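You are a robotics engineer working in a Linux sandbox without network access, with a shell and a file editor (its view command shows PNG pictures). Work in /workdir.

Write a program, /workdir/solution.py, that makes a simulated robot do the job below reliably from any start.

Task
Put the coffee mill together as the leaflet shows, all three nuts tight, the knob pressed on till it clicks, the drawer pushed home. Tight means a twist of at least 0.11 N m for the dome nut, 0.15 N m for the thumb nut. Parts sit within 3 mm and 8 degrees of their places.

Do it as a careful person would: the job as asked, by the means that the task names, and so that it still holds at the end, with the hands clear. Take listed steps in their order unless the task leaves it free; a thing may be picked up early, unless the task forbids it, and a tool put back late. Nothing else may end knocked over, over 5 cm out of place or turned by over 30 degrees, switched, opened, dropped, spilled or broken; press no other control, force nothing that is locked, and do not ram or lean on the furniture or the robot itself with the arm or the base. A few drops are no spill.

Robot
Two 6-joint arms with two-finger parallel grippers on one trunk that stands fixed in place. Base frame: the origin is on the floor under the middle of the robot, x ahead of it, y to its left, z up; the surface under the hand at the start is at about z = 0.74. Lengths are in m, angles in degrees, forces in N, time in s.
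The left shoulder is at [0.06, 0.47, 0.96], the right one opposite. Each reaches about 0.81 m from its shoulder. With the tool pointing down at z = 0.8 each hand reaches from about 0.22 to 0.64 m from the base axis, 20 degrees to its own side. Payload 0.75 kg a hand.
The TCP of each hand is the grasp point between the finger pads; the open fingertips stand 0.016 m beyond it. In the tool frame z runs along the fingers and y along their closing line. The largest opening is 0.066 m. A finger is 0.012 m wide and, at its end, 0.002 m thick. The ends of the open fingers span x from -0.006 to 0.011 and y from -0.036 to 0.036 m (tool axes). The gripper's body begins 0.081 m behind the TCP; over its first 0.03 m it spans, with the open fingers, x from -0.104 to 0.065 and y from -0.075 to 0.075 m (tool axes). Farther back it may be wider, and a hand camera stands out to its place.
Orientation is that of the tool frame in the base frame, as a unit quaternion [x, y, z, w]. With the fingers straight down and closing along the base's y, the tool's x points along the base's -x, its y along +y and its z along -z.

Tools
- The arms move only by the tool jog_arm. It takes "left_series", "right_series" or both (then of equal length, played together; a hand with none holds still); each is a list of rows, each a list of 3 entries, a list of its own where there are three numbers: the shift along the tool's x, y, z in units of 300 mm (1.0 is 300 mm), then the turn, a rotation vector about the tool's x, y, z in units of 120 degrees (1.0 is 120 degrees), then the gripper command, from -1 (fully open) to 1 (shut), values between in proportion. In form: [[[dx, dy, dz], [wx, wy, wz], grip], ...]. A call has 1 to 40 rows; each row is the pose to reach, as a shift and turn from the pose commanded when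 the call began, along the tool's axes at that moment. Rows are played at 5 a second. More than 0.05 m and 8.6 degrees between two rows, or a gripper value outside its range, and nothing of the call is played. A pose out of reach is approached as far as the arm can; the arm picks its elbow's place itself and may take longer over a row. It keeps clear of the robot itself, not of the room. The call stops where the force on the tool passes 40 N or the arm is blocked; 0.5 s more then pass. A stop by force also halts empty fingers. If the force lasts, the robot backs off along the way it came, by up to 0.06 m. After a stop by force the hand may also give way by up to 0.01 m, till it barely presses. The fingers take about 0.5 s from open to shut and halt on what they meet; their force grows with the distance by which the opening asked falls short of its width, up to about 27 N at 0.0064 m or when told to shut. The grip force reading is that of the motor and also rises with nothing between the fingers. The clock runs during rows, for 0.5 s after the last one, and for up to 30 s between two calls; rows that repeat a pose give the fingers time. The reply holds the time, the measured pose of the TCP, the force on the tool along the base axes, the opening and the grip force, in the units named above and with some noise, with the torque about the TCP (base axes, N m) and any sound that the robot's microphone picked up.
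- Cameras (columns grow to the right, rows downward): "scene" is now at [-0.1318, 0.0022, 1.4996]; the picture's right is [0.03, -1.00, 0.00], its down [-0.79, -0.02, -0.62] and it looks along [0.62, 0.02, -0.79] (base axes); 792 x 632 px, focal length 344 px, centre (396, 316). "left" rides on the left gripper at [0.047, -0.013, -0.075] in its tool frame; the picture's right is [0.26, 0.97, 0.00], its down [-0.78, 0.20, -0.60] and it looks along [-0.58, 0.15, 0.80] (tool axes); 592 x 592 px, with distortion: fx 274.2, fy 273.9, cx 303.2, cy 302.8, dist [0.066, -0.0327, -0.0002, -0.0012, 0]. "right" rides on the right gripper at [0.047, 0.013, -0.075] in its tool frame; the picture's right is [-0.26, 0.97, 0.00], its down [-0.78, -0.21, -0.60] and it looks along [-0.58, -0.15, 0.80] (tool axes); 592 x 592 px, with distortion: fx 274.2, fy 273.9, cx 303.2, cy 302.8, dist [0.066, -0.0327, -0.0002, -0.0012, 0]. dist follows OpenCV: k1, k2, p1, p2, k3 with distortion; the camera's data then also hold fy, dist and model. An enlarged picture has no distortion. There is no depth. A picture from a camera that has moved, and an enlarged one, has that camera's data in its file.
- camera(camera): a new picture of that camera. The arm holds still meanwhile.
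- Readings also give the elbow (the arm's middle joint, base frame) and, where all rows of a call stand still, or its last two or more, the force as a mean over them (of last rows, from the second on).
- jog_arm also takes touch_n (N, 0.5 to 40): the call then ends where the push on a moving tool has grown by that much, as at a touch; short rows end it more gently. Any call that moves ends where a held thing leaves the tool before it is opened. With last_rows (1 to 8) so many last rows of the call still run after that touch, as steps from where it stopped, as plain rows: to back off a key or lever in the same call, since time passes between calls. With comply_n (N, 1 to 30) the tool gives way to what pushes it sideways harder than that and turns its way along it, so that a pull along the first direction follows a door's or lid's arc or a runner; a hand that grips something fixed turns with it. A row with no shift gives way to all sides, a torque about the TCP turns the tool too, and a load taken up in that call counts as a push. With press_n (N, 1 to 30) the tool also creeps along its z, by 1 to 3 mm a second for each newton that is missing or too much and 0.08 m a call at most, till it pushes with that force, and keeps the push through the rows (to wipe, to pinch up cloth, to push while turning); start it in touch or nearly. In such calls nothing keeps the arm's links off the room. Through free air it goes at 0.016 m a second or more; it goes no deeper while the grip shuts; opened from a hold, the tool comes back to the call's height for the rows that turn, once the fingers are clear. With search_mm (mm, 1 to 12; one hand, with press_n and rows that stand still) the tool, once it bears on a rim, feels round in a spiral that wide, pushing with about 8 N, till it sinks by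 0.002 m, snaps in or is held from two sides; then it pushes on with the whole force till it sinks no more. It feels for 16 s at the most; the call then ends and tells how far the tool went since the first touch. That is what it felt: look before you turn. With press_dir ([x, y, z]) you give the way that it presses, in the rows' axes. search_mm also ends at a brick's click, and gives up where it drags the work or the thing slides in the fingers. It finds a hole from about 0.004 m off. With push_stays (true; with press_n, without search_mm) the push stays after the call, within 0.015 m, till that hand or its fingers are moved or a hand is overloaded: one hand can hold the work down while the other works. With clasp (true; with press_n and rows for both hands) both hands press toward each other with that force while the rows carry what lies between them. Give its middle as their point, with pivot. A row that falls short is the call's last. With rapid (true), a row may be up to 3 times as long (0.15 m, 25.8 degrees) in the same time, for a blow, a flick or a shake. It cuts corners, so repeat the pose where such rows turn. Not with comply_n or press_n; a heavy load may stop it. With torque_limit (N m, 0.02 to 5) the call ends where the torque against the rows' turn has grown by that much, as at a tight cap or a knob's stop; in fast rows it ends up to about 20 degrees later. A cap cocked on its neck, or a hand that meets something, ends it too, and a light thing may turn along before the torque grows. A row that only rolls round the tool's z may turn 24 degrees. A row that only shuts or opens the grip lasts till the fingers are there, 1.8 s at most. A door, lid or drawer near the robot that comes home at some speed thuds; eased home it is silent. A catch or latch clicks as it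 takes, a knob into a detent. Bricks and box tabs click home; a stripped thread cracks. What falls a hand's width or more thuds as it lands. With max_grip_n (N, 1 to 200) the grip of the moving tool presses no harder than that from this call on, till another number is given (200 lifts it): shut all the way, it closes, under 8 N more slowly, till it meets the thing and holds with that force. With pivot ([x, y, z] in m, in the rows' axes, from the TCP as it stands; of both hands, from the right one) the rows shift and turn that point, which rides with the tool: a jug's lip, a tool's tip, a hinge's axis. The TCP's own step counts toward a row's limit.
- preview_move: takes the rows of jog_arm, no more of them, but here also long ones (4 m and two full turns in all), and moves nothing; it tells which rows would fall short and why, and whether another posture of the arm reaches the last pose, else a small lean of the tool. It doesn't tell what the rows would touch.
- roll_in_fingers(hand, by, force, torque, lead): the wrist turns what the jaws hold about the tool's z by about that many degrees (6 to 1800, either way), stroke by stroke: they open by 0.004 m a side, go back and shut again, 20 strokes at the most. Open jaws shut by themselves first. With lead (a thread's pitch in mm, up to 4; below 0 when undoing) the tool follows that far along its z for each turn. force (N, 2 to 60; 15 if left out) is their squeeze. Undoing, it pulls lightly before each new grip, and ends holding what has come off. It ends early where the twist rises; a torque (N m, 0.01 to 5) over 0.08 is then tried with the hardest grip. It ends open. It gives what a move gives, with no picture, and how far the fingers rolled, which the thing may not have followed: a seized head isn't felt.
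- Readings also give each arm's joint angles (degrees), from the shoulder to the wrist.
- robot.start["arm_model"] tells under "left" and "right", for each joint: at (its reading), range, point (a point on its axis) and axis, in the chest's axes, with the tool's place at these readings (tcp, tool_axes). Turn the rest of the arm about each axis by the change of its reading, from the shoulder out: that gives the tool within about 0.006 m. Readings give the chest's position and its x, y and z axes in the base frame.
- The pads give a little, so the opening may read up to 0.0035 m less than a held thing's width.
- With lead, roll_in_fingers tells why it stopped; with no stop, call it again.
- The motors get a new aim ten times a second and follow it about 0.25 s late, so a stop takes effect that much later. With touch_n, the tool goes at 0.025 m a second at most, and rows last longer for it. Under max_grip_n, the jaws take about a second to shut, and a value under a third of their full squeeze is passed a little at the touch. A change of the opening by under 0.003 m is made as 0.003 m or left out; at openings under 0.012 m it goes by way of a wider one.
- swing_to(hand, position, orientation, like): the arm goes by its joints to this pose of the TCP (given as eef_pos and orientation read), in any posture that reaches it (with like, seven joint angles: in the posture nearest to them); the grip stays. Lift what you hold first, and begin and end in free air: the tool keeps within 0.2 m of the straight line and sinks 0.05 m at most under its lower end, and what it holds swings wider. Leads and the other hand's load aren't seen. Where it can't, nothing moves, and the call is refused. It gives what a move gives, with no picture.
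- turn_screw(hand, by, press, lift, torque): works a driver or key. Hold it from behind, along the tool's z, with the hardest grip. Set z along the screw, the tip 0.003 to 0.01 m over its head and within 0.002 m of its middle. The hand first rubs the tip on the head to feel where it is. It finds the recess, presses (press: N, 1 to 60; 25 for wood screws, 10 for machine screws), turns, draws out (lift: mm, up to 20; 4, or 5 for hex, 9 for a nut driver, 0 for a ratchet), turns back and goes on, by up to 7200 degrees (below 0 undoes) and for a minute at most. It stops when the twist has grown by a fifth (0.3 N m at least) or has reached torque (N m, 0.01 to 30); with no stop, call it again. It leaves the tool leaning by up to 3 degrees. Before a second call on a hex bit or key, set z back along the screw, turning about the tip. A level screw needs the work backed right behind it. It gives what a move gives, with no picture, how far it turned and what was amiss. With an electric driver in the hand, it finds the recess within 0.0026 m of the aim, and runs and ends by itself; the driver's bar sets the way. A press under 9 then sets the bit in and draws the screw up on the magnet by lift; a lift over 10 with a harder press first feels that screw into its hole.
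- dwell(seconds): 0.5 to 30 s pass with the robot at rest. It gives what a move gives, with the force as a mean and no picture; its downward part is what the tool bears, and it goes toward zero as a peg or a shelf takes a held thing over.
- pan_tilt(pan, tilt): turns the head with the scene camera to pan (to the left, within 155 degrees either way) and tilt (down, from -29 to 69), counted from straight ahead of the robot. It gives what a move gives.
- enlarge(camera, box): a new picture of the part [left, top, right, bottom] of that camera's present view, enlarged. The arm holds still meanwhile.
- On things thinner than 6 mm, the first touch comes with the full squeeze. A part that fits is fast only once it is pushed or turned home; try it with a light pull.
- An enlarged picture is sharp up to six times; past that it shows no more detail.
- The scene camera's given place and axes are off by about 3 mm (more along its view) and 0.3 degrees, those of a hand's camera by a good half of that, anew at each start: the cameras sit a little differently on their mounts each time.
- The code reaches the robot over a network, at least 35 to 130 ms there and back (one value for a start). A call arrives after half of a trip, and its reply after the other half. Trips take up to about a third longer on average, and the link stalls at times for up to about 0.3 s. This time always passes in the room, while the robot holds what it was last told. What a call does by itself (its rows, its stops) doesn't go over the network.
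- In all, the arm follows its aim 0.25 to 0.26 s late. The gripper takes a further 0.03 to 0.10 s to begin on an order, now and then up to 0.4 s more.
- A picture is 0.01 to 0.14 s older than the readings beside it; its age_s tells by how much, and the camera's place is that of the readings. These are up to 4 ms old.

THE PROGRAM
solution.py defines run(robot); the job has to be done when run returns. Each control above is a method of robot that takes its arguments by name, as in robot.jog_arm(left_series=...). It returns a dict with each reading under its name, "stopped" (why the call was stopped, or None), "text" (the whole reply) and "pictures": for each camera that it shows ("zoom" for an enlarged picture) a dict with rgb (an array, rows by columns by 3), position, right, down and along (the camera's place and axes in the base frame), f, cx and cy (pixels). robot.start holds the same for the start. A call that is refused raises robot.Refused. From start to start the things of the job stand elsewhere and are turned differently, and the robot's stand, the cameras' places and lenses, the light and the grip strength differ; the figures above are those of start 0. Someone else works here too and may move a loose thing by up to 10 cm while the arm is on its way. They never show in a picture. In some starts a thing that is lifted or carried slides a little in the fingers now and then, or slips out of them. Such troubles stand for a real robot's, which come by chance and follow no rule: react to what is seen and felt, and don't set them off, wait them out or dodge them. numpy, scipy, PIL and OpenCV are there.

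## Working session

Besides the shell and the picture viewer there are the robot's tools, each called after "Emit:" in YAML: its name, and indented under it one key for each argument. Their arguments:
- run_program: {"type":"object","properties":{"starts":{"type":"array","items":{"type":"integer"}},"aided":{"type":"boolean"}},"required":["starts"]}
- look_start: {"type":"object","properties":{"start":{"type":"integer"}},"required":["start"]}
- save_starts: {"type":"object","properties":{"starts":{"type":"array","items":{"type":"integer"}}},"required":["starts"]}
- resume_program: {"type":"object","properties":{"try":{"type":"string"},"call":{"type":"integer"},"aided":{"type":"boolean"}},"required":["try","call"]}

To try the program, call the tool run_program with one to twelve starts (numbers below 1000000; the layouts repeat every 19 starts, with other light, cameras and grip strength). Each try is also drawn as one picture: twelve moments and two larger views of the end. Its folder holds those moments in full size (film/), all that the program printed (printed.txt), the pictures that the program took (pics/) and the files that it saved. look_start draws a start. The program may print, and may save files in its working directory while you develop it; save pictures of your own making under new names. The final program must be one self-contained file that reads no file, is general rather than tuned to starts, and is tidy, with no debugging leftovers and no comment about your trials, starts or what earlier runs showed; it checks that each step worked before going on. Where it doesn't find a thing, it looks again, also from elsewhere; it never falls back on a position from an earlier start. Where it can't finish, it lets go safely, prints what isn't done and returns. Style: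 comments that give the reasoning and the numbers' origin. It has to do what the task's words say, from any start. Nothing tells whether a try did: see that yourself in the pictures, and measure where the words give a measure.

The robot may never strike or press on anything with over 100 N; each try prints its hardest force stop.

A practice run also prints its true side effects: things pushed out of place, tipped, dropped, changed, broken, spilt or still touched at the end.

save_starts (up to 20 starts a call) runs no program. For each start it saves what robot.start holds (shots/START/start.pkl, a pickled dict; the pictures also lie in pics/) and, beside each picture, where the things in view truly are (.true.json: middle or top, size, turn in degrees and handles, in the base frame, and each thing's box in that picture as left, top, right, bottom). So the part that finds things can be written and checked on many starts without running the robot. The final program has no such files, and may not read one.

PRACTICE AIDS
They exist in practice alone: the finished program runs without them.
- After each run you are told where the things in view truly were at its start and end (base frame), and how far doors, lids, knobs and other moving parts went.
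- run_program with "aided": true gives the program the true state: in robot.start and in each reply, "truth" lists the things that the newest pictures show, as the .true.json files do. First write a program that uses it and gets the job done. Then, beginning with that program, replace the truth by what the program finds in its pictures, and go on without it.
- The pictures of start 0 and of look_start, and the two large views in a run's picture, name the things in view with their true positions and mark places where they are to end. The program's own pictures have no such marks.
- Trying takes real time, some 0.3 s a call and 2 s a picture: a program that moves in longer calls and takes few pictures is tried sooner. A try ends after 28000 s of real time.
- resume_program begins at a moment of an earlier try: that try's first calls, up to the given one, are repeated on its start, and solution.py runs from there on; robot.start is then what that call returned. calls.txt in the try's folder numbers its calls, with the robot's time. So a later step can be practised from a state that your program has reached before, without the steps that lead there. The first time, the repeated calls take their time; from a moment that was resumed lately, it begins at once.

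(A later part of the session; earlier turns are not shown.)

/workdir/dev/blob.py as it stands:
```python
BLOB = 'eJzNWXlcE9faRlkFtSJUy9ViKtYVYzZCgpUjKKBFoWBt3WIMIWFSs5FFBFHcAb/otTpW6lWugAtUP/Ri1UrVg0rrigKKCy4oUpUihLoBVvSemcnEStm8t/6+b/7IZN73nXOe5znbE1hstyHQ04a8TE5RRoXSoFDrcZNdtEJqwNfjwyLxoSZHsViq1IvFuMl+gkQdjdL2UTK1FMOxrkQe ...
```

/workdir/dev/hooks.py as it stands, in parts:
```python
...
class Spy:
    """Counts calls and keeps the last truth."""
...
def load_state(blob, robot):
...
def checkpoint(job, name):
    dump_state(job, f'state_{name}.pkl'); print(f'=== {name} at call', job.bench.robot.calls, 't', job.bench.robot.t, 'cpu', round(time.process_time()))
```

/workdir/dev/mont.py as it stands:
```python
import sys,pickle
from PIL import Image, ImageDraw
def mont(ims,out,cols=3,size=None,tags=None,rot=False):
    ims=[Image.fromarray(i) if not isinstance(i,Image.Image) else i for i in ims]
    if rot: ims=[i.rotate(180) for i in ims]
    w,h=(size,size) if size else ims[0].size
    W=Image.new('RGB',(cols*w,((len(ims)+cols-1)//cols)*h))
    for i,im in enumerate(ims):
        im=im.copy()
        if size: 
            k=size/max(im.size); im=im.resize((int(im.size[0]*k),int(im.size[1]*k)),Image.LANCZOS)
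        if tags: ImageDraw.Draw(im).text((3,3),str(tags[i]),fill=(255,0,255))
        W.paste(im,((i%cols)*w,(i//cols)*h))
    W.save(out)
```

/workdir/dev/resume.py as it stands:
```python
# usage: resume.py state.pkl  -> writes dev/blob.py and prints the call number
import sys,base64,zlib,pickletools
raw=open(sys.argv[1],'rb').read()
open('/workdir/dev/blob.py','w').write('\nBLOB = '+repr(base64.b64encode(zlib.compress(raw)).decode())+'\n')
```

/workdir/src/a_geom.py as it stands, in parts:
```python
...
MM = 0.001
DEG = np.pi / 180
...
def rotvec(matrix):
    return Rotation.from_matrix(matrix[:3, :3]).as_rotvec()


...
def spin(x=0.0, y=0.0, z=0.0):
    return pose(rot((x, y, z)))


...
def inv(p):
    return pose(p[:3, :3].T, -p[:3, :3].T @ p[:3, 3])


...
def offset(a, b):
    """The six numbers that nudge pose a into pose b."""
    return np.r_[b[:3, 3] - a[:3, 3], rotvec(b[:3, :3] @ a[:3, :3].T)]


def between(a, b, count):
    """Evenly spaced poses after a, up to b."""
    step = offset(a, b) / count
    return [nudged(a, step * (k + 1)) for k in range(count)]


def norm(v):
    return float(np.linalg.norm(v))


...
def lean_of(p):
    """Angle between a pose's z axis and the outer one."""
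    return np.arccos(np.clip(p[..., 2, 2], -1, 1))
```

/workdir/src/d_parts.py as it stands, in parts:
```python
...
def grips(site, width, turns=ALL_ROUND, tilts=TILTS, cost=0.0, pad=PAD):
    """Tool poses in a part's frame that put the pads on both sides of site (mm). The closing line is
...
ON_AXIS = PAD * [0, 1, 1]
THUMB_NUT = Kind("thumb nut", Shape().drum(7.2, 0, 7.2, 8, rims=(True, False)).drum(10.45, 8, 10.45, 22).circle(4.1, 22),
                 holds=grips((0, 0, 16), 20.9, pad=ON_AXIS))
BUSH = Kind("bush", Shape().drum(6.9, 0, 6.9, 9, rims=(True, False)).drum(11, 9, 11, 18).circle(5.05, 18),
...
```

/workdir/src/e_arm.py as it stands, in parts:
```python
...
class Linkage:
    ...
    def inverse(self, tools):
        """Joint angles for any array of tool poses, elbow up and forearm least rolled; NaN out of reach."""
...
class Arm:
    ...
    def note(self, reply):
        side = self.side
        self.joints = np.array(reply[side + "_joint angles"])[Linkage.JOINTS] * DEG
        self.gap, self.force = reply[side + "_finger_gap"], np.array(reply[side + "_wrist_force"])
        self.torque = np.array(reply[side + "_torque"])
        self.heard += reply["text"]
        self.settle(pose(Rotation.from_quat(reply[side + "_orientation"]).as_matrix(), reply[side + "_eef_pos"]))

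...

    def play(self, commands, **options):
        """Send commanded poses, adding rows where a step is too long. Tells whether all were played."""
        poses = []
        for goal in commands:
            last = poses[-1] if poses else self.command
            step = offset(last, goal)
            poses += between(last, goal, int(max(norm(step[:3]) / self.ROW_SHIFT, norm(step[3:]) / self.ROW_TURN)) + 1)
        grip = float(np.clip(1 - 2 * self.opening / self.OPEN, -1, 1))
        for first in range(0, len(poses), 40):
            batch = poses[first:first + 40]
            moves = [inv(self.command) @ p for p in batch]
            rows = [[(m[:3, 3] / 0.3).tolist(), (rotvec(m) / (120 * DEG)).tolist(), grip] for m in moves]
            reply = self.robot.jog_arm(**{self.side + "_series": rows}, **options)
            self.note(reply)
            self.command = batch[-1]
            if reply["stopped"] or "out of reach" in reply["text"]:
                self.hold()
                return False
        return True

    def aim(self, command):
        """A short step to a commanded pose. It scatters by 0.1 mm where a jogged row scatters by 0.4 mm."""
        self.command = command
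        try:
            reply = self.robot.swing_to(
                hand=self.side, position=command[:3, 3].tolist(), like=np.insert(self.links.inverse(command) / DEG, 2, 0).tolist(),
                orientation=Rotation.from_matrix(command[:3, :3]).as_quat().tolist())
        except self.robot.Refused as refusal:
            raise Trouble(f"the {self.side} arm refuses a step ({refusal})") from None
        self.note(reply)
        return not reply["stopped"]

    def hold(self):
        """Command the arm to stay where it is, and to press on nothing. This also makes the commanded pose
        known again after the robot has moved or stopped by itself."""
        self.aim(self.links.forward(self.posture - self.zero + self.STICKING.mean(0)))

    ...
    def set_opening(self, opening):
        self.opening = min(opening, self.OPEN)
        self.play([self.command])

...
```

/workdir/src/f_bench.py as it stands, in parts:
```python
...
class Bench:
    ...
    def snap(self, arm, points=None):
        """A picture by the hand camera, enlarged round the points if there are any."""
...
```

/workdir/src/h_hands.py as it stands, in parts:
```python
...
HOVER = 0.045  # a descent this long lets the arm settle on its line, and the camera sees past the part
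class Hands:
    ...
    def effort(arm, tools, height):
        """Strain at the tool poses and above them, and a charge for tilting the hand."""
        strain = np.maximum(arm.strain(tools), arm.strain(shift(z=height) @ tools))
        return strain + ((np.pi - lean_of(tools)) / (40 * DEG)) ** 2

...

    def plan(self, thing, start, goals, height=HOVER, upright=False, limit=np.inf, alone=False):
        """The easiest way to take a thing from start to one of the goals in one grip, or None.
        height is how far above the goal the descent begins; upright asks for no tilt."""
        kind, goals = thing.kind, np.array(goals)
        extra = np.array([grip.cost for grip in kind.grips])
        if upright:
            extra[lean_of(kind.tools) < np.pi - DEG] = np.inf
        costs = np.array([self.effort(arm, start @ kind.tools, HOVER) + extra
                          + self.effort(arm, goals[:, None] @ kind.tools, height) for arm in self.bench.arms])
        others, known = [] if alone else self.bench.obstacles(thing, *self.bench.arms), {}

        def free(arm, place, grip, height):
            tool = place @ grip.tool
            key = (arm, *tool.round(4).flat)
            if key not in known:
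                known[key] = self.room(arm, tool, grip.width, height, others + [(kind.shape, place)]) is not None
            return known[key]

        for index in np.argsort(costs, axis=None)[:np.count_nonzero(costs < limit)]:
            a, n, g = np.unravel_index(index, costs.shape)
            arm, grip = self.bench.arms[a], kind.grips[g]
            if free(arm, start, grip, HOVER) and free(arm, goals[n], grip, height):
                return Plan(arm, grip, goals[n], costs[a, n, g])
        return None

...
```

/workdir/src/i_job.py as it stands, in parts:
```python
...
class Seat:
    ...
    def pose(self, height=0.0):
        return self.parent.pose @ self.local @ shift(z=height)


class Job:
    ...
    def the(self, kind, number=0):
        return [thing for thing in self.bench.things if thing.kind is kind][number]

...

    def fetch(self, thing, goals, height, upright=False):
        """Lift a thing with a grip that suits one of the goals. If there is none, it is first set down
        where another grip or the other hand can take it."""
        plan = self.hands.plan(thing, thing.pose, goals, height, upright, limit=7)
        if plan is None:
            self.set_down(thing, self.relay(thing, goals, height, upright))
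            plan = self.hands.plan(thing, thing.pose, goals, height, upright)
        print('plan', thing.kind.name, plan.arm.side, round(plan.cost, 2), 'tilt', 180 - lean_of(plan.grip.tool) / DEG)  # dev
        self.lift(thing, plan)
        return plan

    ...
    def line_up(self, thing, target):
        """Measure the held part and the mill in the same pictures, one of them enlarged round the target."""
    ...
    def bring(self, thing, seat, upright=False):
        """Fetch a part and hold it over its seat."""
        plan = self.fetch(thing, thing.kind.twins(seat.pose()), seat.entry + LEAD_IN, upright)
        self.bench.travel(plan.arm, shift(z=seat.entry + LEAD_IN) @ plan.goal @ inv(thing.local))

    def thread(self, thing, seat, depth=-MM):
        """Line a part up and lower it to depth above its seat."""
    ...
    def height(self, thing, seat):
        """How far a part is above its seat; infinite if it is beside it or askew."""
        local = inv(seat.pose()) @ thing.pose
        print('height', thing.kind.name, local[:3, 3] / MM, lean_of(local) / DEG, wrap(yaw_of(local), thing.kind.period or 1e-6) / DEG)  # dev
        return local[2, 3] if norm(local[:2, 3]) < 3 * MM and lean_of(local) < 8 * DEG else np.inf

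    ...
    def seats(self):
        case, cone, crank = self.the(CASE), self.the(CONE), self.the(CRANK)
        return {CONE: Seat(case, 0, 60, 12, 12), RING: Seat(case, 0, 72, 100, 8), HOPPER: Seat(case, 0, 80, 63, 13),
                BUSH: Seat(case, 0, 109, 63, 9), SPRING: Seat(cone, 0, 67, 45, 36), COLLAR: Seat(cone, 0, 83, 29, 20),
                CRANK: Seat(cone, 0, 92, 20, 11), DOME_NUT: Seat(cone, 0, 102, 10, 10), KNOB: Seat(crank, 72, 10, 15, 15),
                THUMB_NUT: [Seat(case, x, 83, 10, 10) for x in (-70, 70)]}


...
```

Emit:
run_program:
  starts: [0,8]
  aided: true

```text
start 0: the program ran to its end; ended at 436 s after 239 calls; force stops 0; side effects: cm hopper is still touched; picture: runs/028_start0/film.png
truly, at the start (base frame, m): mill case middle [0.414, 0.022, 0.786], turned -87.0 degrees; cone burr middle [0.498, 0.165, 0.796], turned 35.0 degrees; ring burr middle [0.309, 0.328, 0.751], turned 58.0 degrees; bean hopper middle [0.627, -0.275, 0.759], turned -20.0 degrees; shaft bush middle [0.598, 0.236, 0.749], turned 125.0 degrees; burr spring middle [0.45, 0.328, 0.748], turned -17.0 degrees; thrust collar middle [0.415, -0.384, 0.744], turned -62.0 degrees; mill crank middle [0.352, -0.258, 0.752], turned -51.0 degrees; grounds drawer middle [0.344, 0.219, 0.76], turned -8.0 degrees; thumb nut middle [0.413, 0.407, 0.751], turned 20.0 degrees; dome nut middle [0.357, -0.137, 0.748], turned 158.0 degrees; crank knob middle [0.459, -0.146, 0.753], turned -41.0 degrees; parts block middle [0.5, 0.39, 0.752], turned -90.0 degrees
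truly, at the end (base frame, m): mill case middle [0.363, 0.092, 0.786], turned -7.0 degrees; ring burr middle [0.364, 0.092, 0.823], turned -7.0 degrees; bean hopper middle [0.364, 0.091, 0.839], turned -7.0 degrees; shaft bush middle [0.598, 0.236, 0.749], turned 125.0 degrees; burr spring middle [0.45, 0.328, 0.748], turned -17.0 degrees; thrust collar middle [0.415, -0.384, 0.744], turned -62.0 degrees; mill crank middle [0.352, -0.258, 0.752], turned -51.0 degrees; grounds drawer middle [0.358, 0.259, 0.76], turned -38.0 degrees; thumb nut middle [0.294, 0.1, 0.841], turned -176.0 degrees; thumb nut middle [0.526, -0.028, 0.751], turned 21.0 degrees; dome nut middle [0.357, -0.137, 0.748], turned 158.0 degrees; crank knob middle [0.459, -0.146, 0.753], turned -41.0 degrees; parts block middle [0.5, 0.39, 0.752], turned -90.0 degrees
 1.197]
right_eef_pos: [0.4003, -0.4275, 1.0443]
right_orientation: [0.004, 1.0, -0.008, -0.002]
right_wrist_force: [-0.3, -0.4, 0.9]
right_mean force: [-0.36, 0.24, 0.16]
right_torque: [-0.01, 0.01, -0.01]
right_finger_gap: 0.044
right_finger_force: 0.0
right_joint angles: [7.6, -2.8, 0.0, 96.3, -0.8, 86.8, 8.1]
right_elbow: [0.1042, -0.464, 1.2629]
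chest position: [-0.0, -0.0, 0.9599]
chest axes: [[1.0, 0.0, 0.0], [0.0, 1.0, 0.0], [0.0, 0.0, 1.0]]
head pan, tilt: [1.7, 51.9]
fingers rolled: 164.0
strokes: 4
stopped: the twist at the wrist rose to the torque asked for
[  57.1   28.    94.6   -1.    61.7 -135.6] [298.  101.2 839. ]
   [236 roll_in_fingers] the force on the tool changed by as much as was asked; the commanded pose is now the measured one stopped: the force on the tool changed by as much as was asked; the commanded pose is now the measured one | fingers rolled: 0.0 | strokes: 0
ft_elbow: [0.165, 0.3049, 1.195]
right_eef_pos: [0.4004, -0.4275, 1.0441]
right_orientation: [0.004, 1.0, -0.008, -0.002]
right_wrist_force: [-0.3, 0.0, 0.0]
right_torque: [0.0, 0.01, 0.0]
right_finger_gap: 0.044
right_finger_force: 0.0
right_joint angles: [7.6, -2.8, 0.0, 96.3, -0.8, 86.8, 8.1]
right_elbow: [0.105, -0.464, 1.2629]
chest position: [-0.0, -0.0, 0.9599]
chest axes: [[1.0, 0.0, 0.0], [0.0, 1.0, 0.0], [0.0, 0.0, 1.0]]
head pan, tilt: [1.7, 51.9]
stopped: the force on the tool changed by as much as was asked; the commanded pose is now the measured one
fingers rolled: 0.0
strokes: 0
[  57.5   28.6   93.5   -1.7   62.2 -161.7] [298.9  97.6 838.7]
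   [238 roll_in_fingers] the force on the tool changed by as much as was asked; the commanded pose is now the measured one stopped: the force on the tool changed by as much as was asked; the commanded pose is now the measured one | fingers rolled: 0.0 | strokes: 1
elbow: [0.1632, 0.3079, 1.198]
right_eef_pos: [0.4004, -0.4275, 1.044]
right_orientation: [0.004, 1.0, -0.008, -0.003]
right_wrist_force: [-0.4, 0.5, 0.5]
right_torque: [0.01, -0.01, 0.05]
right_finger_gap: 0.044
right_finger_force: 0.1
right_joint angles: [7.6, -2.7, 0.0, 96.3, -0.8, 86.8, 8.1]
right_elbow: [0.105, -0.464, 1.2629]
chest position: [-0.0, -0.0, 0.9599]
chest axes: [[1.0, 0.0, 0.0], [0.0, 1.0, 0.0], [0.0, 0.0, 1.0]]
head pan, tilt: [1.7, 51.9]
stopped: the force on the tool changed by as much as was asked; the commanded pose is now the measured one
fingers rolled: 0.0
strokes: 1
[  57.7   27.7   92.    -2.5   66.7 -172.9] [297.4 102.4 853.6]

start 8: the program ran to its end; ended at 369 s after 240 calls; force stops 0; side effects: none; picture: runs/028_start8/film.png
truly, at the start (base frame, m): mill case middle [0.427, 0.036, 0.786], turned -2.0 degrees; cone burr middle [0.426, 0.439, 0.796], turned -79.0 degrees; ring burr middle [0.329, 0.29, 0.751], turned -37.0 degrees; bean hopper middle [0.535, -0.197, 0.759], turned 170.0 degrees; shaft bush middle [0.555, 0.45, 0.749], turned -99.0 degrees; thrust collar middle [0.331, -0.296, 0.744], turned -112.0 degrees; mill crank middle [0.324, -0.089, 0.752], turned 25.0 degrees; grounds drawer middle [0.507, 0.215, 0.76], turned 117.0 degrees; thumb nut middle [0.368, 0.413, 0.751], turned -153.0 degrees; thumb nut middle [0.404, -0.184, 0.751], turned -144.0 degrees; dome nut middle [0.328, -0.415, 0.748], turned -48.0 degrees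; crank knob middle [0.5, -0.427, 0.753], turned -70.0 degrees; parts block middle [0.5, 0.39, 0.752], turned -90.0 degrees
truly, at the end (base frame, m): mill case middle [0.37, 0.065, 0.786], turned 16.0 degrees; ring burr middle [0.37, 0.064, 0.823], turned -74.0 degrees; bean hopper middle [0.371, 0.064, 0.839], turned -164.0 degrees; shaft bush middle [0.555, 0.45, 0.749], turned -99.0 degrees; burr spring middle [0.507, 0.508, 0.748], turned -128.0 degrees; thrust collar middle [0.331, -0.296, 0.744], turned -112.0 degrees; mill crank middle [0.324, -0.089, 0.752], turned 25.0 degrees; grounds drawer middle [0.507, 0.215, 0.76], turned 117.0 degrees; thumb nut middle [0.303, 0.046, 0.84], turned -23.0 degrees; thumb nut middle [0.404, -0.184, 0.751], turned -144.0 degrees; dome nut middle [0.328, -0.415, 0.748], turned -48.0 degrees; crank knob middle [0.5, -0.427, 0.753], turned -70.0 degrees; parts block middle [0.5, 0.39, 0.752], turned -90.0 degrees
 for the strokes fingers rolled: 222.0 | strokes: 5 | stopped: the arm has no room for the strokes
angles: [60.0, 33.5, 0.0, 80.0, 1.0, 67.1, -174.2]
left_elbow: [0.1681, 0.284, 1.177]
right_eef_pos: [0.3955, -0.4272, 1.0482]
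right_orientation: [-0.015, 1.0, 0.017, -0.011]
right_wrist_force: [-1.2, 0.2, -0.2]
right_torque: [0.02, 0.0, -0.01]
right_finger_gap: 0.044
right_finger_force: 0.0
right_joint angles: [6.0, -3.3, 0.0, 96.2, 2.1, 88.1, 4.2]
right_elbow: [0.102, -0.4659, 1.2627]
chest position: [-0.0001, -0.0, 0.9599]
chest axes: [[1.0, 0.0, 0.0], [0.0, 1.0, 0.0], [0.0, 0.0, 1.0]]
head pan, tilt: [-3.5, 63.4]
fingers rolled: 222.0
strokes: 5
stopped: the arm has no room for the strokes
[  60.    33.5   80.     1.    67.1 -174.2] [301.9  44.5 858.1]
   [237 roll_in_fingers] the force on the tool changed by as much as was asked; the commanded pose is now the measured one stopped: the force on the tool changed by as much as was asked; the commanded pose is now the measured one | fingers rolled: 2.0 | strokes: 2
: [0.1652, 0.2863, 1.181]
right_eef_pos: [0.3958, -0.4271, 1.0473]
right_orientation: [-0.015, 1.0, 0.017, -0.011]
right_wrist_force: [-0.5, 0.3, 0.0]
right_torque: [-0.01, 0.01, 0.01]
right_finger_gap: 0.044
right_finger_force: 0.0
right_joint angles: [6.0, -3.1, 0.0, 96.2, 2.1, 88.1, 4.2]
right_elbow: [0.103, -0.4648, 1.2631]
chest position: [-0.0001, -0.0, 0.9599]
chest axes: [[1.0, 0.0, 0.0], [0.0, 1.0, 0.0], [0.0, 0.0, 1.0]]
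head pan, tilt: [-3.5, 63.4]
stopped: the force on the tool changed by as much as was asked; the commanded pose is now the measured one
fingers rolled: 2.0
strokes: 2
[  60.3   32.6   77.8    0.2   70.9 -174.9] [301.6  44.4 876.1]
   [239 roll_in_fingers] the jaws are shut, and hold nothing fingers rolled: 0.0 | strokes: 0 | stopped: the jaws are shut, and hold nothing
1.0, -175.2]
left_elbow: [0.165, 0.2861, 1.1799]
right_eef_pos: [0.3958, -0.4271, 1.0472]
right_orientation: [-0.015, 1.0, 0.017, -0.011]
right_wrist_force: [-0.9, -0.7, 0.2]
right_mean force: [-0.41, -0.08, 0.07]
right_torque: [0.02, 0.02, 0.02]
right_finger_gap: 0.044
right_finger_force: 0.0
right_joint angles: [6.0, -3.1, 0.0, 96.2, 2.1, 88.1, 4.2]
right_elbow: [0.103, -0.4648, 1.2631]
chest position: [-0.0001, -0.0, 0.9599]
chest axes: [[1.0, 0.0, 0.0], [0.0, 1.0, 0.0], [0.0, 0.0, 1.0]]
head pan, tilt: [-3.5, 63.4]
fingers rolled: 0.0
strokes: 0
stopped: the jaws are shut, and hold nothing
[  60.4   32.7   77.8    0.3   71.  -175.2] [300.9  44.  876.2]
```

```bash
cd /workdir; grep -v creep runs/028_start0/printed.txt | grep -v "^left_\|^right_\|^chest\|^head" | cut -c1-330 | sed -n 14,200p
```

```text
['case', 'cone burr', 'ring burr', 'hopper', 'bush', 'spring', 'collar', 'crank', 'drawer', 'thumb nut', 'dome nut', 'knob', 'parts block', 'leaflet', 'thumb nut']
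=== calib at call 18 t 41.5 cpu 4
slide left [360.  90. 740.] -1.0725232949779294e-14 ['drawer']
 fit 7 call 21 t 52.6: drawer [ 7. -0.4 0.8] [ 0.5 -0.4 0.6] | drawer:0.90(400)
pick drawer left miss [-1.   1.6 -0.3] [-0.2 -0.3 -0.1]
gap 0.0556 0.056600000000000004
 fit 8 call 33 t 65.7: drawer [-0.5 0. -0.6] [-0.4 0.6 -0.2] | drawer:0.75(393)
down 0.005396105702714982
 fit 9 call 47 t 80.7: case [1.8 0.7 1.4] [-0.1 -0.4 -0.2] | case:0.99(382)
pick case left miss [-0.1  0.2  0.9] [-0.2 -0.2  0.1]
gap 0.0424 0.0424
 fit 10 call 58 t 97.9: case [-0.9 -2.1 0.5] [-0.5 0. 17.2] | case:0.76(344)
 fit 11 call 60 t 101.5: case [ 0.9 0.4 -0.4] [0.5 1.1 3.1] | case:0.95(354)
 fit 12 call 62 t 103.9: case [ 0.  0.1 -0. ] [0.2 0.9 0.4] | case:0.88(354)
 fit 13 call 66 t 107.9: case [-1.3 -1.2 1.2] [ 0.2 -0.1 0.7] | case:0.97(399)
=== case at call 66 t 107.9 cpu 9
plan cone burr left 0.03 tilt 0.0
 fit 14 call 68 t 112.0: cone burr [ 5.4 -0.5 1.8] [ 0.2 -0.1 0.7] | cone:0.89(372)
pick cone burr left miss [ 0.7  0.4 -0.5] [-0.2 -0.  -0.1]
gap 0.007 0.0079
 fit 15 call 81 t 125.9: cone burr [ 0.6 0. -1.3] [ 0.1 -0.4 -2.9]; case [ 1.2 1.4 -0.1] [ 0.1 -0.2 -0.2] | case:0.97(384)/1.00(222) cone:0.98(139)/0.92(217)
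gate 0.2133341856298543 [-0.   0.6 -1.2]
left 1.9204668764194466
 fit 16 call 100 t 140.8: cone burr [ 0.2 -0.1 -0.2] [-0.1 0. -0.3]; case [ 0.2 -0.  0.2] [ 0.1 -0.  0.1] | case:0.96(354)/0.87(130) cone:0.98(144)/0.90(226)
height cone burr [0.2 0.2 1.2] 0.32827421088525494 0.19724074751900145
 fit 17 call 105 t 146.0: case [ 0.1 -0.1 -0. ] [-0.1 -0.3 -0. ]; cone burr [0.1 0. 0. ] [-0.2 0.2 -2.9] | case:0.96(397)/0.94(154) cone:0.96(118)/0.77(337)
check cone burr [0.1 0.  0. ] 0.3063601120746335 [([0.363, 0.092, 0.786], -7.0, 0, [0.74, 0.833]), ([0.364, 0.092, 0.856], -10.0, 0, [0.8, 0.912])]
=== cone at call 105 t 146.0 cpu 12
plan ring burr left 0.13 tilt 0.0
 fit 18 call 107 t 151.8: ring burr [ 4.7 -2.6 1.2] [ 0.1 -0.2 0. ] | ring:0.78(400)
pick ring burr left miss [ 0.3 -0.5  0.5] [-0.2  0.3  0.2]
gap 0.0394 0.04
 fit 19 call 119 t 166.4: ring burr [-2.3 0. -0.3] [-0. -0.2 -0.4]; case [ 0.1 0.5 -0.2] [-0.1 0.3 0.1]; cone burr [ 0. -0. 0.] [ 0.3 0.3 -0. ] | case:0.94(304)/0.86(134) cone:1.00(17)/0.75(55) ring:0.85(394)/0.85(400)
 fit 20 call 129 t 175.1: ring burr [ 0. -0. -0.1] [ 0.2 0.1 -0. ]; case [-0.1 -0.5 0. ] [ 0.2 0.1 -0.1]; cone burr [-0. 0. -0.] [-0.2 -0.4 3.2] | case:0.96(308)/1.00(77) cone:0.94(106)/0.86(105) ring:0.83(371)/0.90(400)
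gate 0.6589920759650925 [ 0.3 -0.2 -1.7]
left 1.2167134601118734
 fit 21 call 146 t 188.5: ring burr [-0. -0. -0.] [-0.2 -0.1 0.4]; case [-0.1 -0.1 0.1] [-0. -0.1 -0.1]; cone burr [0. 0. 0.1] [0.5 0.6 0.9] | case:0.93(244)/1.00(22) cone:0.97(198)/0.87(76) ring:0.86(273)/0.93(391)
height ring burr [0.4 0.3 0.5] 0.48559133483589617 -0.36389226699750676
 fit 22 call 151 t 195.1: case [ 0.8 0.2 -0.6] [-0.2 0.2 0. ]; cone burr [-0. -0. 0.] [-0.3 -1. -3.6]; ring burr [-0.  0.1 0.8] [-0.2 -0.3 1.8] | case:0.97(321)/0.96(53) cone:0.91(64)/0.95(194) ring:0.73(231)/0.85(400)
check ring burr [-0.   0.1  0.8] 0.36109106479750325 [([0.363, 0.092, 0.786], -7.0, 0, [0.74, 0.833]), ([0.364, 0.092, 0.823], -7.0, 0, [0.812, 0.834])]
=== ring at call 151 t 195.1 cpu 17
plan hopper right 1.69 tilt 30.0
 fit 23 call 154 t 203.2: hopper [ 3.3 -7.5 1.6] [-0.1 -0.4 0.4] | hopper:0.93(400)
 fit 24 call 156 t 206.1: hopper [-0. -0.2 0.2] [-0.1 -0.2 -0.1] | hopper:0.94(400)
pick hopper right miss [ 1.   0.3 -1. ] [0.  0.2 0. ]
gap 0.0208 0.022
 fit 25 call 166 t 218.3: hopper [-0.9 0.  0.6] [ 2.8 -0.9 6.4]; case [-0.2 -0.3 -0.4] [0.4 0.1 0.4]; cone burr [-0. 0. -0.] [-0.3 -0. -0. ] | case:0.97(219)/0.94(131) cone:1.00(31)/0.98(49) ring:0.71(269)/0.79(400) hopper:0.91(399)/0.83(399)
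 fit 26 call 173 t 224.4: hopper [ 0.1 0.1 -0.1] [0.4 0.2 0.1]; case [-0.2 -0.3 1. ] [-0.5 -0. -0.4]; cone burr [ 0. -0. 0.] [-0.1 0.2 -1.1] | case:0.92(316)/0.88(182) cone:1.00(45)/0.92(71) ring:0.80(212)/0.79(332) hopper:0.85(399)/0.84(399)
gate 0.22051259887390096 [-0.3 -0.2 -1.2]
left 1.8017317003138356
 fit 27 call 195 t 242.1: hopper [ 0.1 0. -0.5] [1. 0.4 0.2]; case [-0.2 -0.1 -0.2] [-0.1 -0.1 -0.2]; cone burr [ 0.  0. -0.1] [-0.9 0.8 -1.1] | case:0.87(341)/0.92(124) cone:0.95(135)/0.99(135) ring:1.00(33)/0.70(50) hopper:0.90(399)/0.82(399)
height hopper [-0.3 -0.8  0.8] 0.23365485796088908 -0.30318759282167923
 fit 28 call 200 t 248.4: case [-0.  0.2 0.5] [0. 0.1 0.2]; cone burr [ 0. -0. -0.] [ 1. -0.7 -0.1]; hopper [-0.1 -0.5 0.9] [ 0.3 -0.2 -0.5] | case:0.95(274)/0.99(148) cone:0.95(83)/0.99(170) ring:0.80(10)/0.47(17) hopper:0.93(400)/0.86(400)
check hopper [-0.1 -0.5  0.9] 0.3974945523827031 [([0.363, 0.092, 0.786], -7.0, 0, [0.74, 0.833]), ([0.364, 0.092, 0.839], -7.0, 0, [0.82, 0.858])]
=== hopper at call 200 t 248.4 cpu 23
plan thumb nut left 0.0 tilt 0.0
 fit 29 call 203 t 257.0: thumb nut [ 8.9 -2.9 0.7] [ 0. -0. 0.] | thumb:0.94(281)
 fit 30 call 205 t 259.2: thumb nut [0.4 0.1 0.4] [ 0.1 -0.  0. ] | thumb:0.92(276)
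pick thumb nut left miss [ 1.  -0.7  0.2] [0.1 0.1 0.2]
gap 0.02 0.0209
 fit 31 call 217 t 272.1: thumb nut [-0.  0.1 -0.3] [-0.1 -0.2 0. ]; case [ 0.2 1.8 -0.5] [ 0.3 -0.1 0. ]; cone burr [0. 0. 0.] [0. 0. 0.] | case:0.87(366)/0.81(141) cone:0.00(0)/0.00(0) ring:0.00(0)/0.00(0) hopper:0.97(146)/0.73(131) thumb:0.90(103)/0.92(243)
gate -0.6887103932082805 [-0.4 -0.3 -0.3]
left 0.5073526629070235
 fit 32 call 233 t 284.7: thumb nut [ 0.5 -0. -0.2] [-0.1 -0.  0. ]; case [ 0.2 -0.4 0.3] [ 0.3 -0.  0. ]; cone burr [0. 0. 0.] [0. 0. 0.] | case:0.94(305)/0.66(74) cone:0.00(0)/0.00(0) ring:1.00(10)/0.00(0) hopper:0.99(146)/0.70(64) thumb:0.88(104)/0.92(243)
height thumb nut [-0.2  0.6  6.8] 0.37188247338179836 2.8364944918438815e-06
=== nut0 at call 233 t 284.7 cpu 26
   [234 roll_in_fingers] the twist at the wrist rose to the torque asked for fingers rolled: 164.0 | strokes: 4 | stopped: the twist at the wrist rose to the torque asked for
t_elbow: [0.1651, 0.3081, 1.197]
fingers rolled: 164.0
strokes: 4
stopped: the twist at the wrist rose to the torque asked for
[  57.1   28.    94.6   -1.    61.7 -135.6] [298.  101.2 839. ]
   [236 roll_in_fingers] the force on the tool changed by as much as was asked; the commanded pose is now the measured one stopped: the force on the tool changed by as much as was asked; the commanded pose is now the measured one | fingers rolled: 0.0 | strokes: 0
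ft_elbow: [0.165, 0.3049, 1.195]
stopped: the force on the tool changed by as much as was asked; the commanded pose is now the measured one
fingers rolled: 0.0
strokes: 0
[  57.5   28.6   93.5   -1.7   62.2 -161.7] [298.9  97.6 838.7]
   [238 roll_in_fingers] the force on the tool changed by as much as was asked; the commanded pose is now the measured one stopped: the force on the tool changed by as much as was asked; the commanded pose is now the measured one | fingers rolled: 0.0 | strokes: 1
elbow: [0.1632, 0.3079, 1.198]
stopped: the force on the tool changed by as much as was asked; the commanded pose is now the measured one
fingers rolled: 0.0
strokes: 1
[  57.7   27.7   92.    -2.5   66.7 -172.9] [297.4 102.4 853.6]
```

```bash
cd /workdir; grep -v creep runs/028_start8/printed.txt | grep -v "^left_\|^right_\|^chest\|^head" | cut -c1-260 | grep -v "^ fit\|^calib" | sed -n 3,200p
```

```text
=== calib at call 18 t 42.2 cpu 4
slide left [360.  60. 740.] 14.999999999999998 []
pick case left miss [-0.2 -0.4  0.3] [ 0.1  0.1 -0. ]
gap 0.0422 0.0424
=== case at call 35 t 67.2 cpu 6
plan cone burr left 0.06 tilt 0.0
pick cone burr left miss [-0.5  0.1  0.8] [-0.  -0.1 -0.3]
gap 0.0068 0.0079
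gate -1.2684482501066352 [ 0.1 -0.3  0.3]
left 3.3135151821475084
height cone burr [-0.7  0.2  2.1] 1.38598721117736 -0.2693864314078143
gate 0.513139916822003 [ 0.4  0.1 -1.5]
left 2.8871177282899785
height cone burr [-0.9  0.3  2.3] 2.2112517409020893 -0.8900101401016113
   [95 jog_arm] stopped in row 3 (left hand): it sank and bears again, or is held from two sides; the commanded pose is now the measured one the left tool went since the first touch: [-0.0002, -0.0011, -0.0075] | stopped in row 3 (left hand): it sank and bears
height cone burr [-0.6  0.   1.3] 0.9232081113747053 -1.6533778809719621
check cone burr [-0.1 -0.1  0.1] 0.7851310869386804 [([0.368, 0.064, 0.786], 16.0, 0, [0.74, 0.833]), ([0.369, 0.063, 0.856], -164.0, 0, [0.8, 0.912])]
=== cone at call 104 t 143.6 cpu 12
plan ring burr left 0.04 tilt 0.0
pick ring burr left miss [2.  0.1 1.6] [-0.   0.3  0.1]
gap 0.0381 0.04
gate 0.6218355873043313 [-0.2  0.1 -1.6]
left 2.51650686718774
height ring burr [-0.3 -0.2  1.1] 0.22222377918923944 0.19655060052967388
check ring burr [-0.1 -0.1  1. ] 0.4993915944207019 [([0.368, 0.064, 0.786], 16.0, 0, [0.74, 0.833]), ([0.368, 0.063, 0.823], -74.0, 0, [0.812, 0.834])]
=== ring at call 150 t 190.8 cpu 17
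plan hopper right 1.29 tilt 20.0
pick hopper right miss [1.4 1.3 1.3] [-0.3  0.2 -0.4]
gap 0.02 0.022
gate -3.6877823250554 [0.6 1.2 2.7]
left 1.7348261087881678
height hopper [-0.  -0.8  1.2] 0.6943867985891768 -0.09606284408638405
check hopper [ 0.4 -0.   1.2] 0.8012851266833789 [([0.368, 0.064, 0.786], 16.0, 0, [0.74, 0.833]), ([0.369, 0.063, 0.839], -164.0, 0, [0.82, 0.858])]
=== hopper at call 202 t 245.4 cpu 23
plan thumb nut left 0.11 tilt 0.0
pick thumb nut left miss [ 0.2 -0.5  0.2] [0.1 0.  0.1]
gap 0.0194 0.0209
gate -0.7242042892282585 [-0.3  0.3 -0.3]
left 1.7724060982646783
height thumb nut [-0.2  0.4  7.1] 0.1365298240367572 -1.349469886672647e-05
=== nut0 at call 234 t 282.6 cpu 25
   [235 roll_in_fingers] the arm has no room for the strokes fingers rolled: 222.0 | strokes: 5 | stopped: the arm has no room for the strokes
angles: [60.0, 33.5, 0.0, 80.0, 1.0, 67.1, -174.2]
fingers rolled: 222.0
strokes: 5
stopped: the arm has no room for the strokes
[  60.    33.5   80.     1.    67.1 -174.2] [301.9  44.5 858.1]
   [237 roll_in_fingers] the force on the tool changed by as much as was asked; the commanded pose is now the measured one stopped: the force on the tool changed by as much as was asked; the commanded pose is now the measured one | fingers rolled: 2.0 | stroke
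: [0.1652, 0.2863, 1.181]
stopped: the force on the tool changed by as much as was asked; the commanded pose is now the measured one
fingers rolled: 2.0
strokes: 2
[  60.3   32.6   77.8    0.2   70.9 -174.9] [301.6  44.4 876.1]
   [239 roll_in_fingers] the jaws are shut, and hold nothing fingers rolled: 0.0 | strokes: 0 | stopped: the jaws are shut, and hold nothing
1.0, -175.2]
fingers rolled: 0.0
strokes: 0
stopped: the jaws are shut, and hold nothing
[  60.4   32.7   77.8    0.3   71.  -175.2] [300.9  44.  876.2]
```

```bash
cd /workdir; ls runs/028_start0/pics | tail -12; ls runs/028_start0/film; python - <<'E'
import sys,glob; sys.path.insert(0,'dev')
from mont import mont
from PIL import Image
ims=[]
for r in ('028_start0','028_start8'):
    fs=sorted(glob.glob(f'runs/{r}/pics/*.png'))[-5:]
    ims+=[Image.open(f) for f in fs]
mont(ims,'/tmp/a.png',5,size=400)
E
tail -8 runs/028_start0/calls.txt | cut -c1-300
```

```text
249_zoom.json
249_zoom.png
265_left.json
265_left.png
266_zoom.json
266_zoom.png
269_zoom.json
269_zoom.png
272_zoom.json
272_zoom.png
275_zoom.json
275_zoom.png
00_0s.png
01_15s.png
02_42s.png
03_58s.png
04_81s.png
05_104s.png
06_133s.png
07_160s.png
08_200s.png
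09_235s.png
10_361s.png
11_436s.png
232 284.8 s camera
233 284.9 s enlarge
234 360.6 s roll_in_fingers
235 360.7 s enlarge
236 395.8 s roll_in_fingers
237 395.9 s enlarge
238 435.4 s roll_in_fingers
239 435.5 s enlarge
```

View /tmp/a.png

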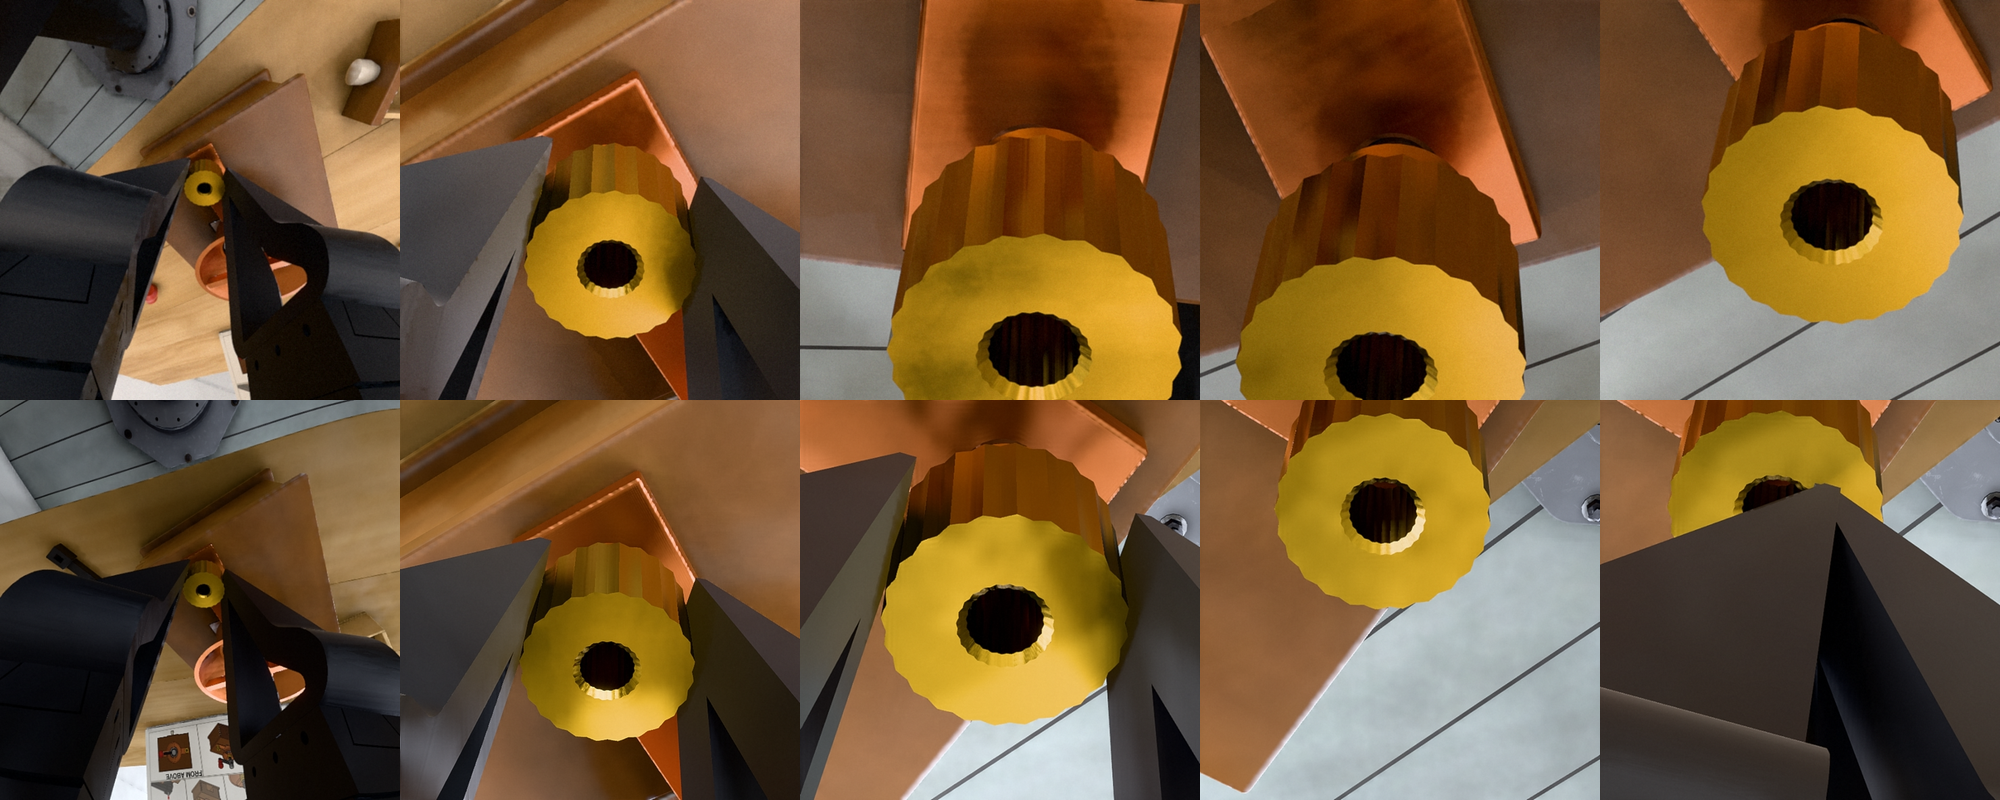

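View /workdir/runs/028_start0/film.png

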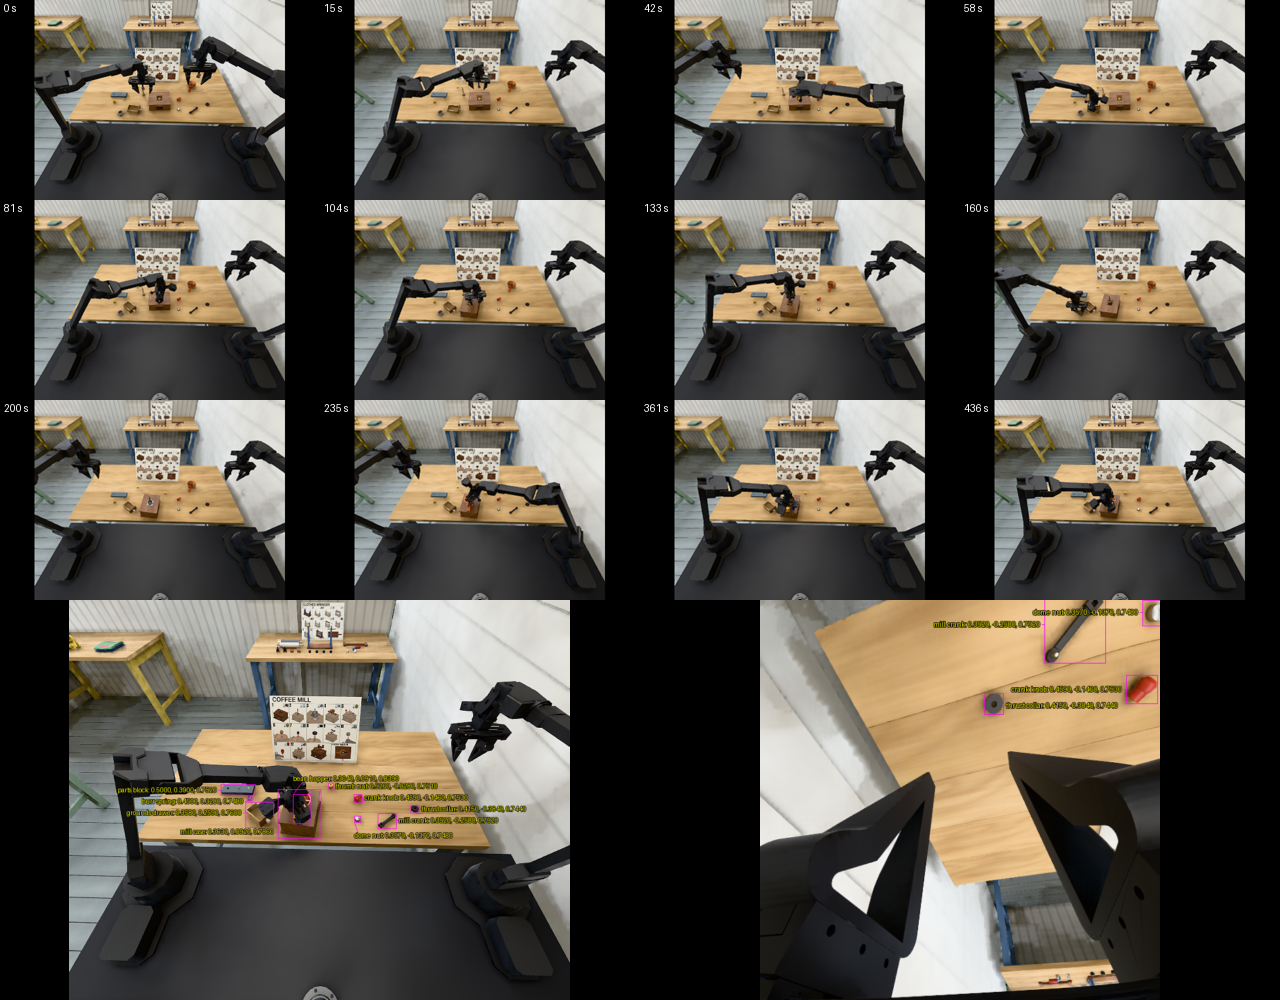

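```bash
cd /workdir; python - <<'E'
def sub(f,a,b):
    s=open(f).read(); assert a in s,(f,a); open(f,'w').write(s.replace(a,b))
f='src/e_arm.py'
s=open(f).read()
a=s.index('    def play(self'); b=s.index('    def aim(self')
s=s[:a]+'''    def jog(self, commands, openings, **options):
        """Play commanded poses, each with its opening of the jaws. Tells whether all were played."""
        moves = [inv(self.command) @ command for command in commands]
        rows = [[(m[:3, 3] / 0.3).round(7).tolist(), (rotvec(m) / (120 * DEG)).round(7).tolist(),
                 float(np.clip(1 - 2 * opening / self.OPEN, -1, 1))] for m, opening in zip(moves, openings)]
        reply = self.robot.jog_arm(**{self.side + "_series": rows}, **options)
        self.note(reply)
        self.command, self.opening = commands[-1], openings[-1]
        self.twist = -self.torque @ self.pose[:3, 2]
        if reply["stopped"] or "out of reach" in reply["text"]:
            self.hold()
            return False
        return True

    def play(self, commands, **options):
        """The same for any number of poses, with rows added where a step is too long."""
        poses = []
        for goal in commands:
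            last = poses[-1] if poses else self.command
            step = offset(last, goal)
            poses += between(last, goal, int(max(norm(step[:3]) / self.ROW_SHIFT, norm(step[3:]) / self.ROW_TURN)) + 1)
        return all(self.jog(poses[first:first + 40], [self.opening] * 40, **options) for first in range(0, len(poses), 40))

'''+s[b:]
open(f,'w').write(s)
f='src/h_hands.py'
sub(f,'''upright=False, limit=np.inf, alone=False):
        """The easiest way to take a thing from start to one of the goals in one grip, or None.
        height is how far above the goal the descent begins; upright asks for no tilt."""''','''stroke=0.0, limit=np.inf, alone=False):
        """The easiest way to take a thing from start to one of the goals in one grip, or None.
        height is how far above the goal the descent begins. For a nut, the hand has to be upright and
        free to turn by stroke either way."""''')
sub(f,'''        if upright:
            extra[lean_of(kind.tools) < np.pi - DEG] = np.inf
        costs = np.array([self.effort(arm, start @ kind.tools, HOVER) + extra
                          + self.effort(arm, goals[:, None] @ kind.tools, height) for arm in self.bench.arms])''',
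'''        if stroke:
            extra[lean_of(kind.tools) < np.pi - DEG] = np.inf
        turns = [spin(z=angle) for angle in {0, -stroke, stroke}]
        costs = np.array([self.effort(arm, start @ kind.tools, HOVER) + extra + np.mean(
            [self.effort(arm, goals[:, None] @ turn @ kind.tools, height) for turn in turns], 0) for arm in self.bench.arms])''')
sub(f,"free(arm, goals[n], grip, height):","all(free(arm, goals[n] @ turn, grip, height) for turn in turns):")
s=open('src/i_job.py').read().replace('upright=False','stroke=0.0').replace('height, upright','height, stroke').replace('LEAD_IN, upright','LEAD_IN, stroke'); open('src/i_job.py','w').write(s)
sub('src/d_parts.py','holds=grips((0, 0, 16), 20.9, pad=ON_AXIS))','holds=grips((0, 0, 13), 20.9, pad=ON_AXIS))')
E
cat > dev/x6.py <<'E'


def run(robot):
    robot = Spy(robot); job = load_state(BLOB, robot); bench = job.bench; seats = job.seats()
    n = 0; seat = seats[THUMB_NUT][0]; nut = job.the(THUMB_NUT, n)
    job.bring(nut, seat, 45 * DEG); arm = nut.parent
    job.thread(nut, seat, 6 * MM); job.line_up(nut, seat.pose(seat.entry)); job.height(nut, seat)
    checkpoint(job, f'nut{n}')
    def tell():
        bench.snap(arm); print([t for t in robot.truth if t['name'] in ('thumb nut', 'mill case') and t['centre'][2] > .78])
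    tell()
    base = arm.command; print(arm.joints / DEG)
    at = lambda a: base @ spin(z=a * DEG)
    W = 20.9 * MM
    arm.jog([at(22), at(44)], [0, 0], torque_limit=0.15); tell()
    for k in range(40):
        back, forth = [22, 0, -22, -44], [-22, 0, 22, 44]
        ok = arm.jog([arm.command] + [at(a) for a in back + [-44] + forth], [W + 7 * MM] * 5 + [W - 4 * MM] * 5, torque_limit=0.12)
        print(k, ok, 't', robot.t, 'twist', round(arm.twist, 3), 'gap', arm.gap, (arm.pose[:3, 3] - seat.pose()[:3, 3]) / MM, arm.force, arm.joints[5] / DEG)
        if k % 4 == 0 or not ok: tell()
        if not ok: break
    checkpoint(job, 'down')
    arm.jog([arm.command], [W + 7 * MM]); arm.play([at(-44)]); arm.set_opening(0)
    for k in range(10):
        arm.aim(arm.command @ spin(z=1 * DEG)); print(k, 'twist', round(-arm.torque @ arm.pose[:3, 2], 3), arm.joints[5] / DEG, arm.links.inverse(arm.command)[5] / DEG)
        if abs(arm.torque[2]) > .3: break
    tell()
E
python dev/resume.py runs/028_start0/state_hopper.pkl; dev/build.sh dev/blob.py dev/x6.py
```

```text
import 0.57
```

Emit:
resume_program:
  try: "028_start0"
  call: 200
  aided: true

```text
start 0: the program crashed; ended at 249 s after 0 calls; force stops 0; side effects: none; picture: runs/029_start0/film.png
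truly, at the start (base frame, m): mill case middle [0.414, 0.022, 0.786], turned -87.0 degrees; cone burr middle [0.498, 0.165, 0.796], turned 35.0 degrees; ring burr middle [0.309, 0.328, 0.751], turned 58.0 degrees; bean hopper middle [0.627, -0.275, 0.759], turned -20.0 degrees; shaft bush middle [0.598, 0.236, 0.749], turned 125.0 degrees; burr spring middle [0.45, 0.328, 0.748], turned -17.0 degrees; thrust collar middle [0.415, -0.384, 0.744], turned -62.0 degrees; mill crank middle [0.352, -0.258, 0.752], turned -51.0 degrees; grounds drawer middle [0.344, 0.219, 0.76], turned -8.0 degrees; thumb nut middle [0.413, 0.407, 0.751], turned 20.0 degrees; dome nut middle [0.357, -0.137, 0.748], turned 158.0 degrees; crank knob middle [0.459, -0.146, 0.753], turned -41.0 degrees; parts block middle [0.5, 0.39, 0.752], turned -90.0 degrees
truly, at the end (base frame, m): mill case middle [0.363, 0.092, 0.786], turned -7.0 degrees; cone burr middle [0.364, 0.092, 0.856], turned -10.0 degrees; ring burr middle [0.364, 0.092, 0.823], turned -7.0 degrees; bean hopper middle [0.364, 0.092, 0.839], turned -7.0 degrees; shaft bush middle [0.598, 0.236, 0.749], turned 125.0 degrees; burr spring middle [0.45, 0.328, 0.748], turned -17.0 degrees; thrust collar middle [0.415, -0.384, 0.744], turned -62.0 degrees; mill crank middle [0.352, -0.258, 0.752], turned -51.0 degrees; grounds drawer middle [0.358, 0.259, 0.76], turned -38.0 degrees; thumb nut middle [0.413, 0.407, 0.751], turned 20.0 degrees; thumb nut middle [0.526, -0.028, 0.751], turned 21.0 degrees; dome nut middle [0.357, -0.137, 0.748], turned 158.0 degrees; crank knob middle [0.459, -0.146, 0.753], turned -41.0 degrees; parts block middle [0.5, 0.39, 0.752], turned -90.0 degrees; coffee mill leaflet middle [0.791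, 0.051, 0.873], turned -91.0 degrees
Traceback (most recent call last):
  File "solution.py", line 1529, in run
    job.bring(nut, seat, 45 * DEG); arm = nut.parent
    ~~~~~~~~~^^^^^^^^^^^^^^^^^^^^^
  File "solution.py", line 1348, in bring
    plan = self.fetch(thing, thing.kind.twins(seat.pose()), seat.entry + LEAD_IN, stroke)
  File "solution.py", line 1298, in fetch
    self.set_down(thing, self.relay(thing, goals, height, stroke))
                         ~~~~~~~~~~^^^^^^^^^^^^^^^^^^^^^^^^^^^^^^
  File "solution.py", line 1318, in relay
    raise Trouble(f"no hand can take the {thing.kind.name} to its place")
<run_path>.Trouble: no hand can take the thumb nut to its place
```

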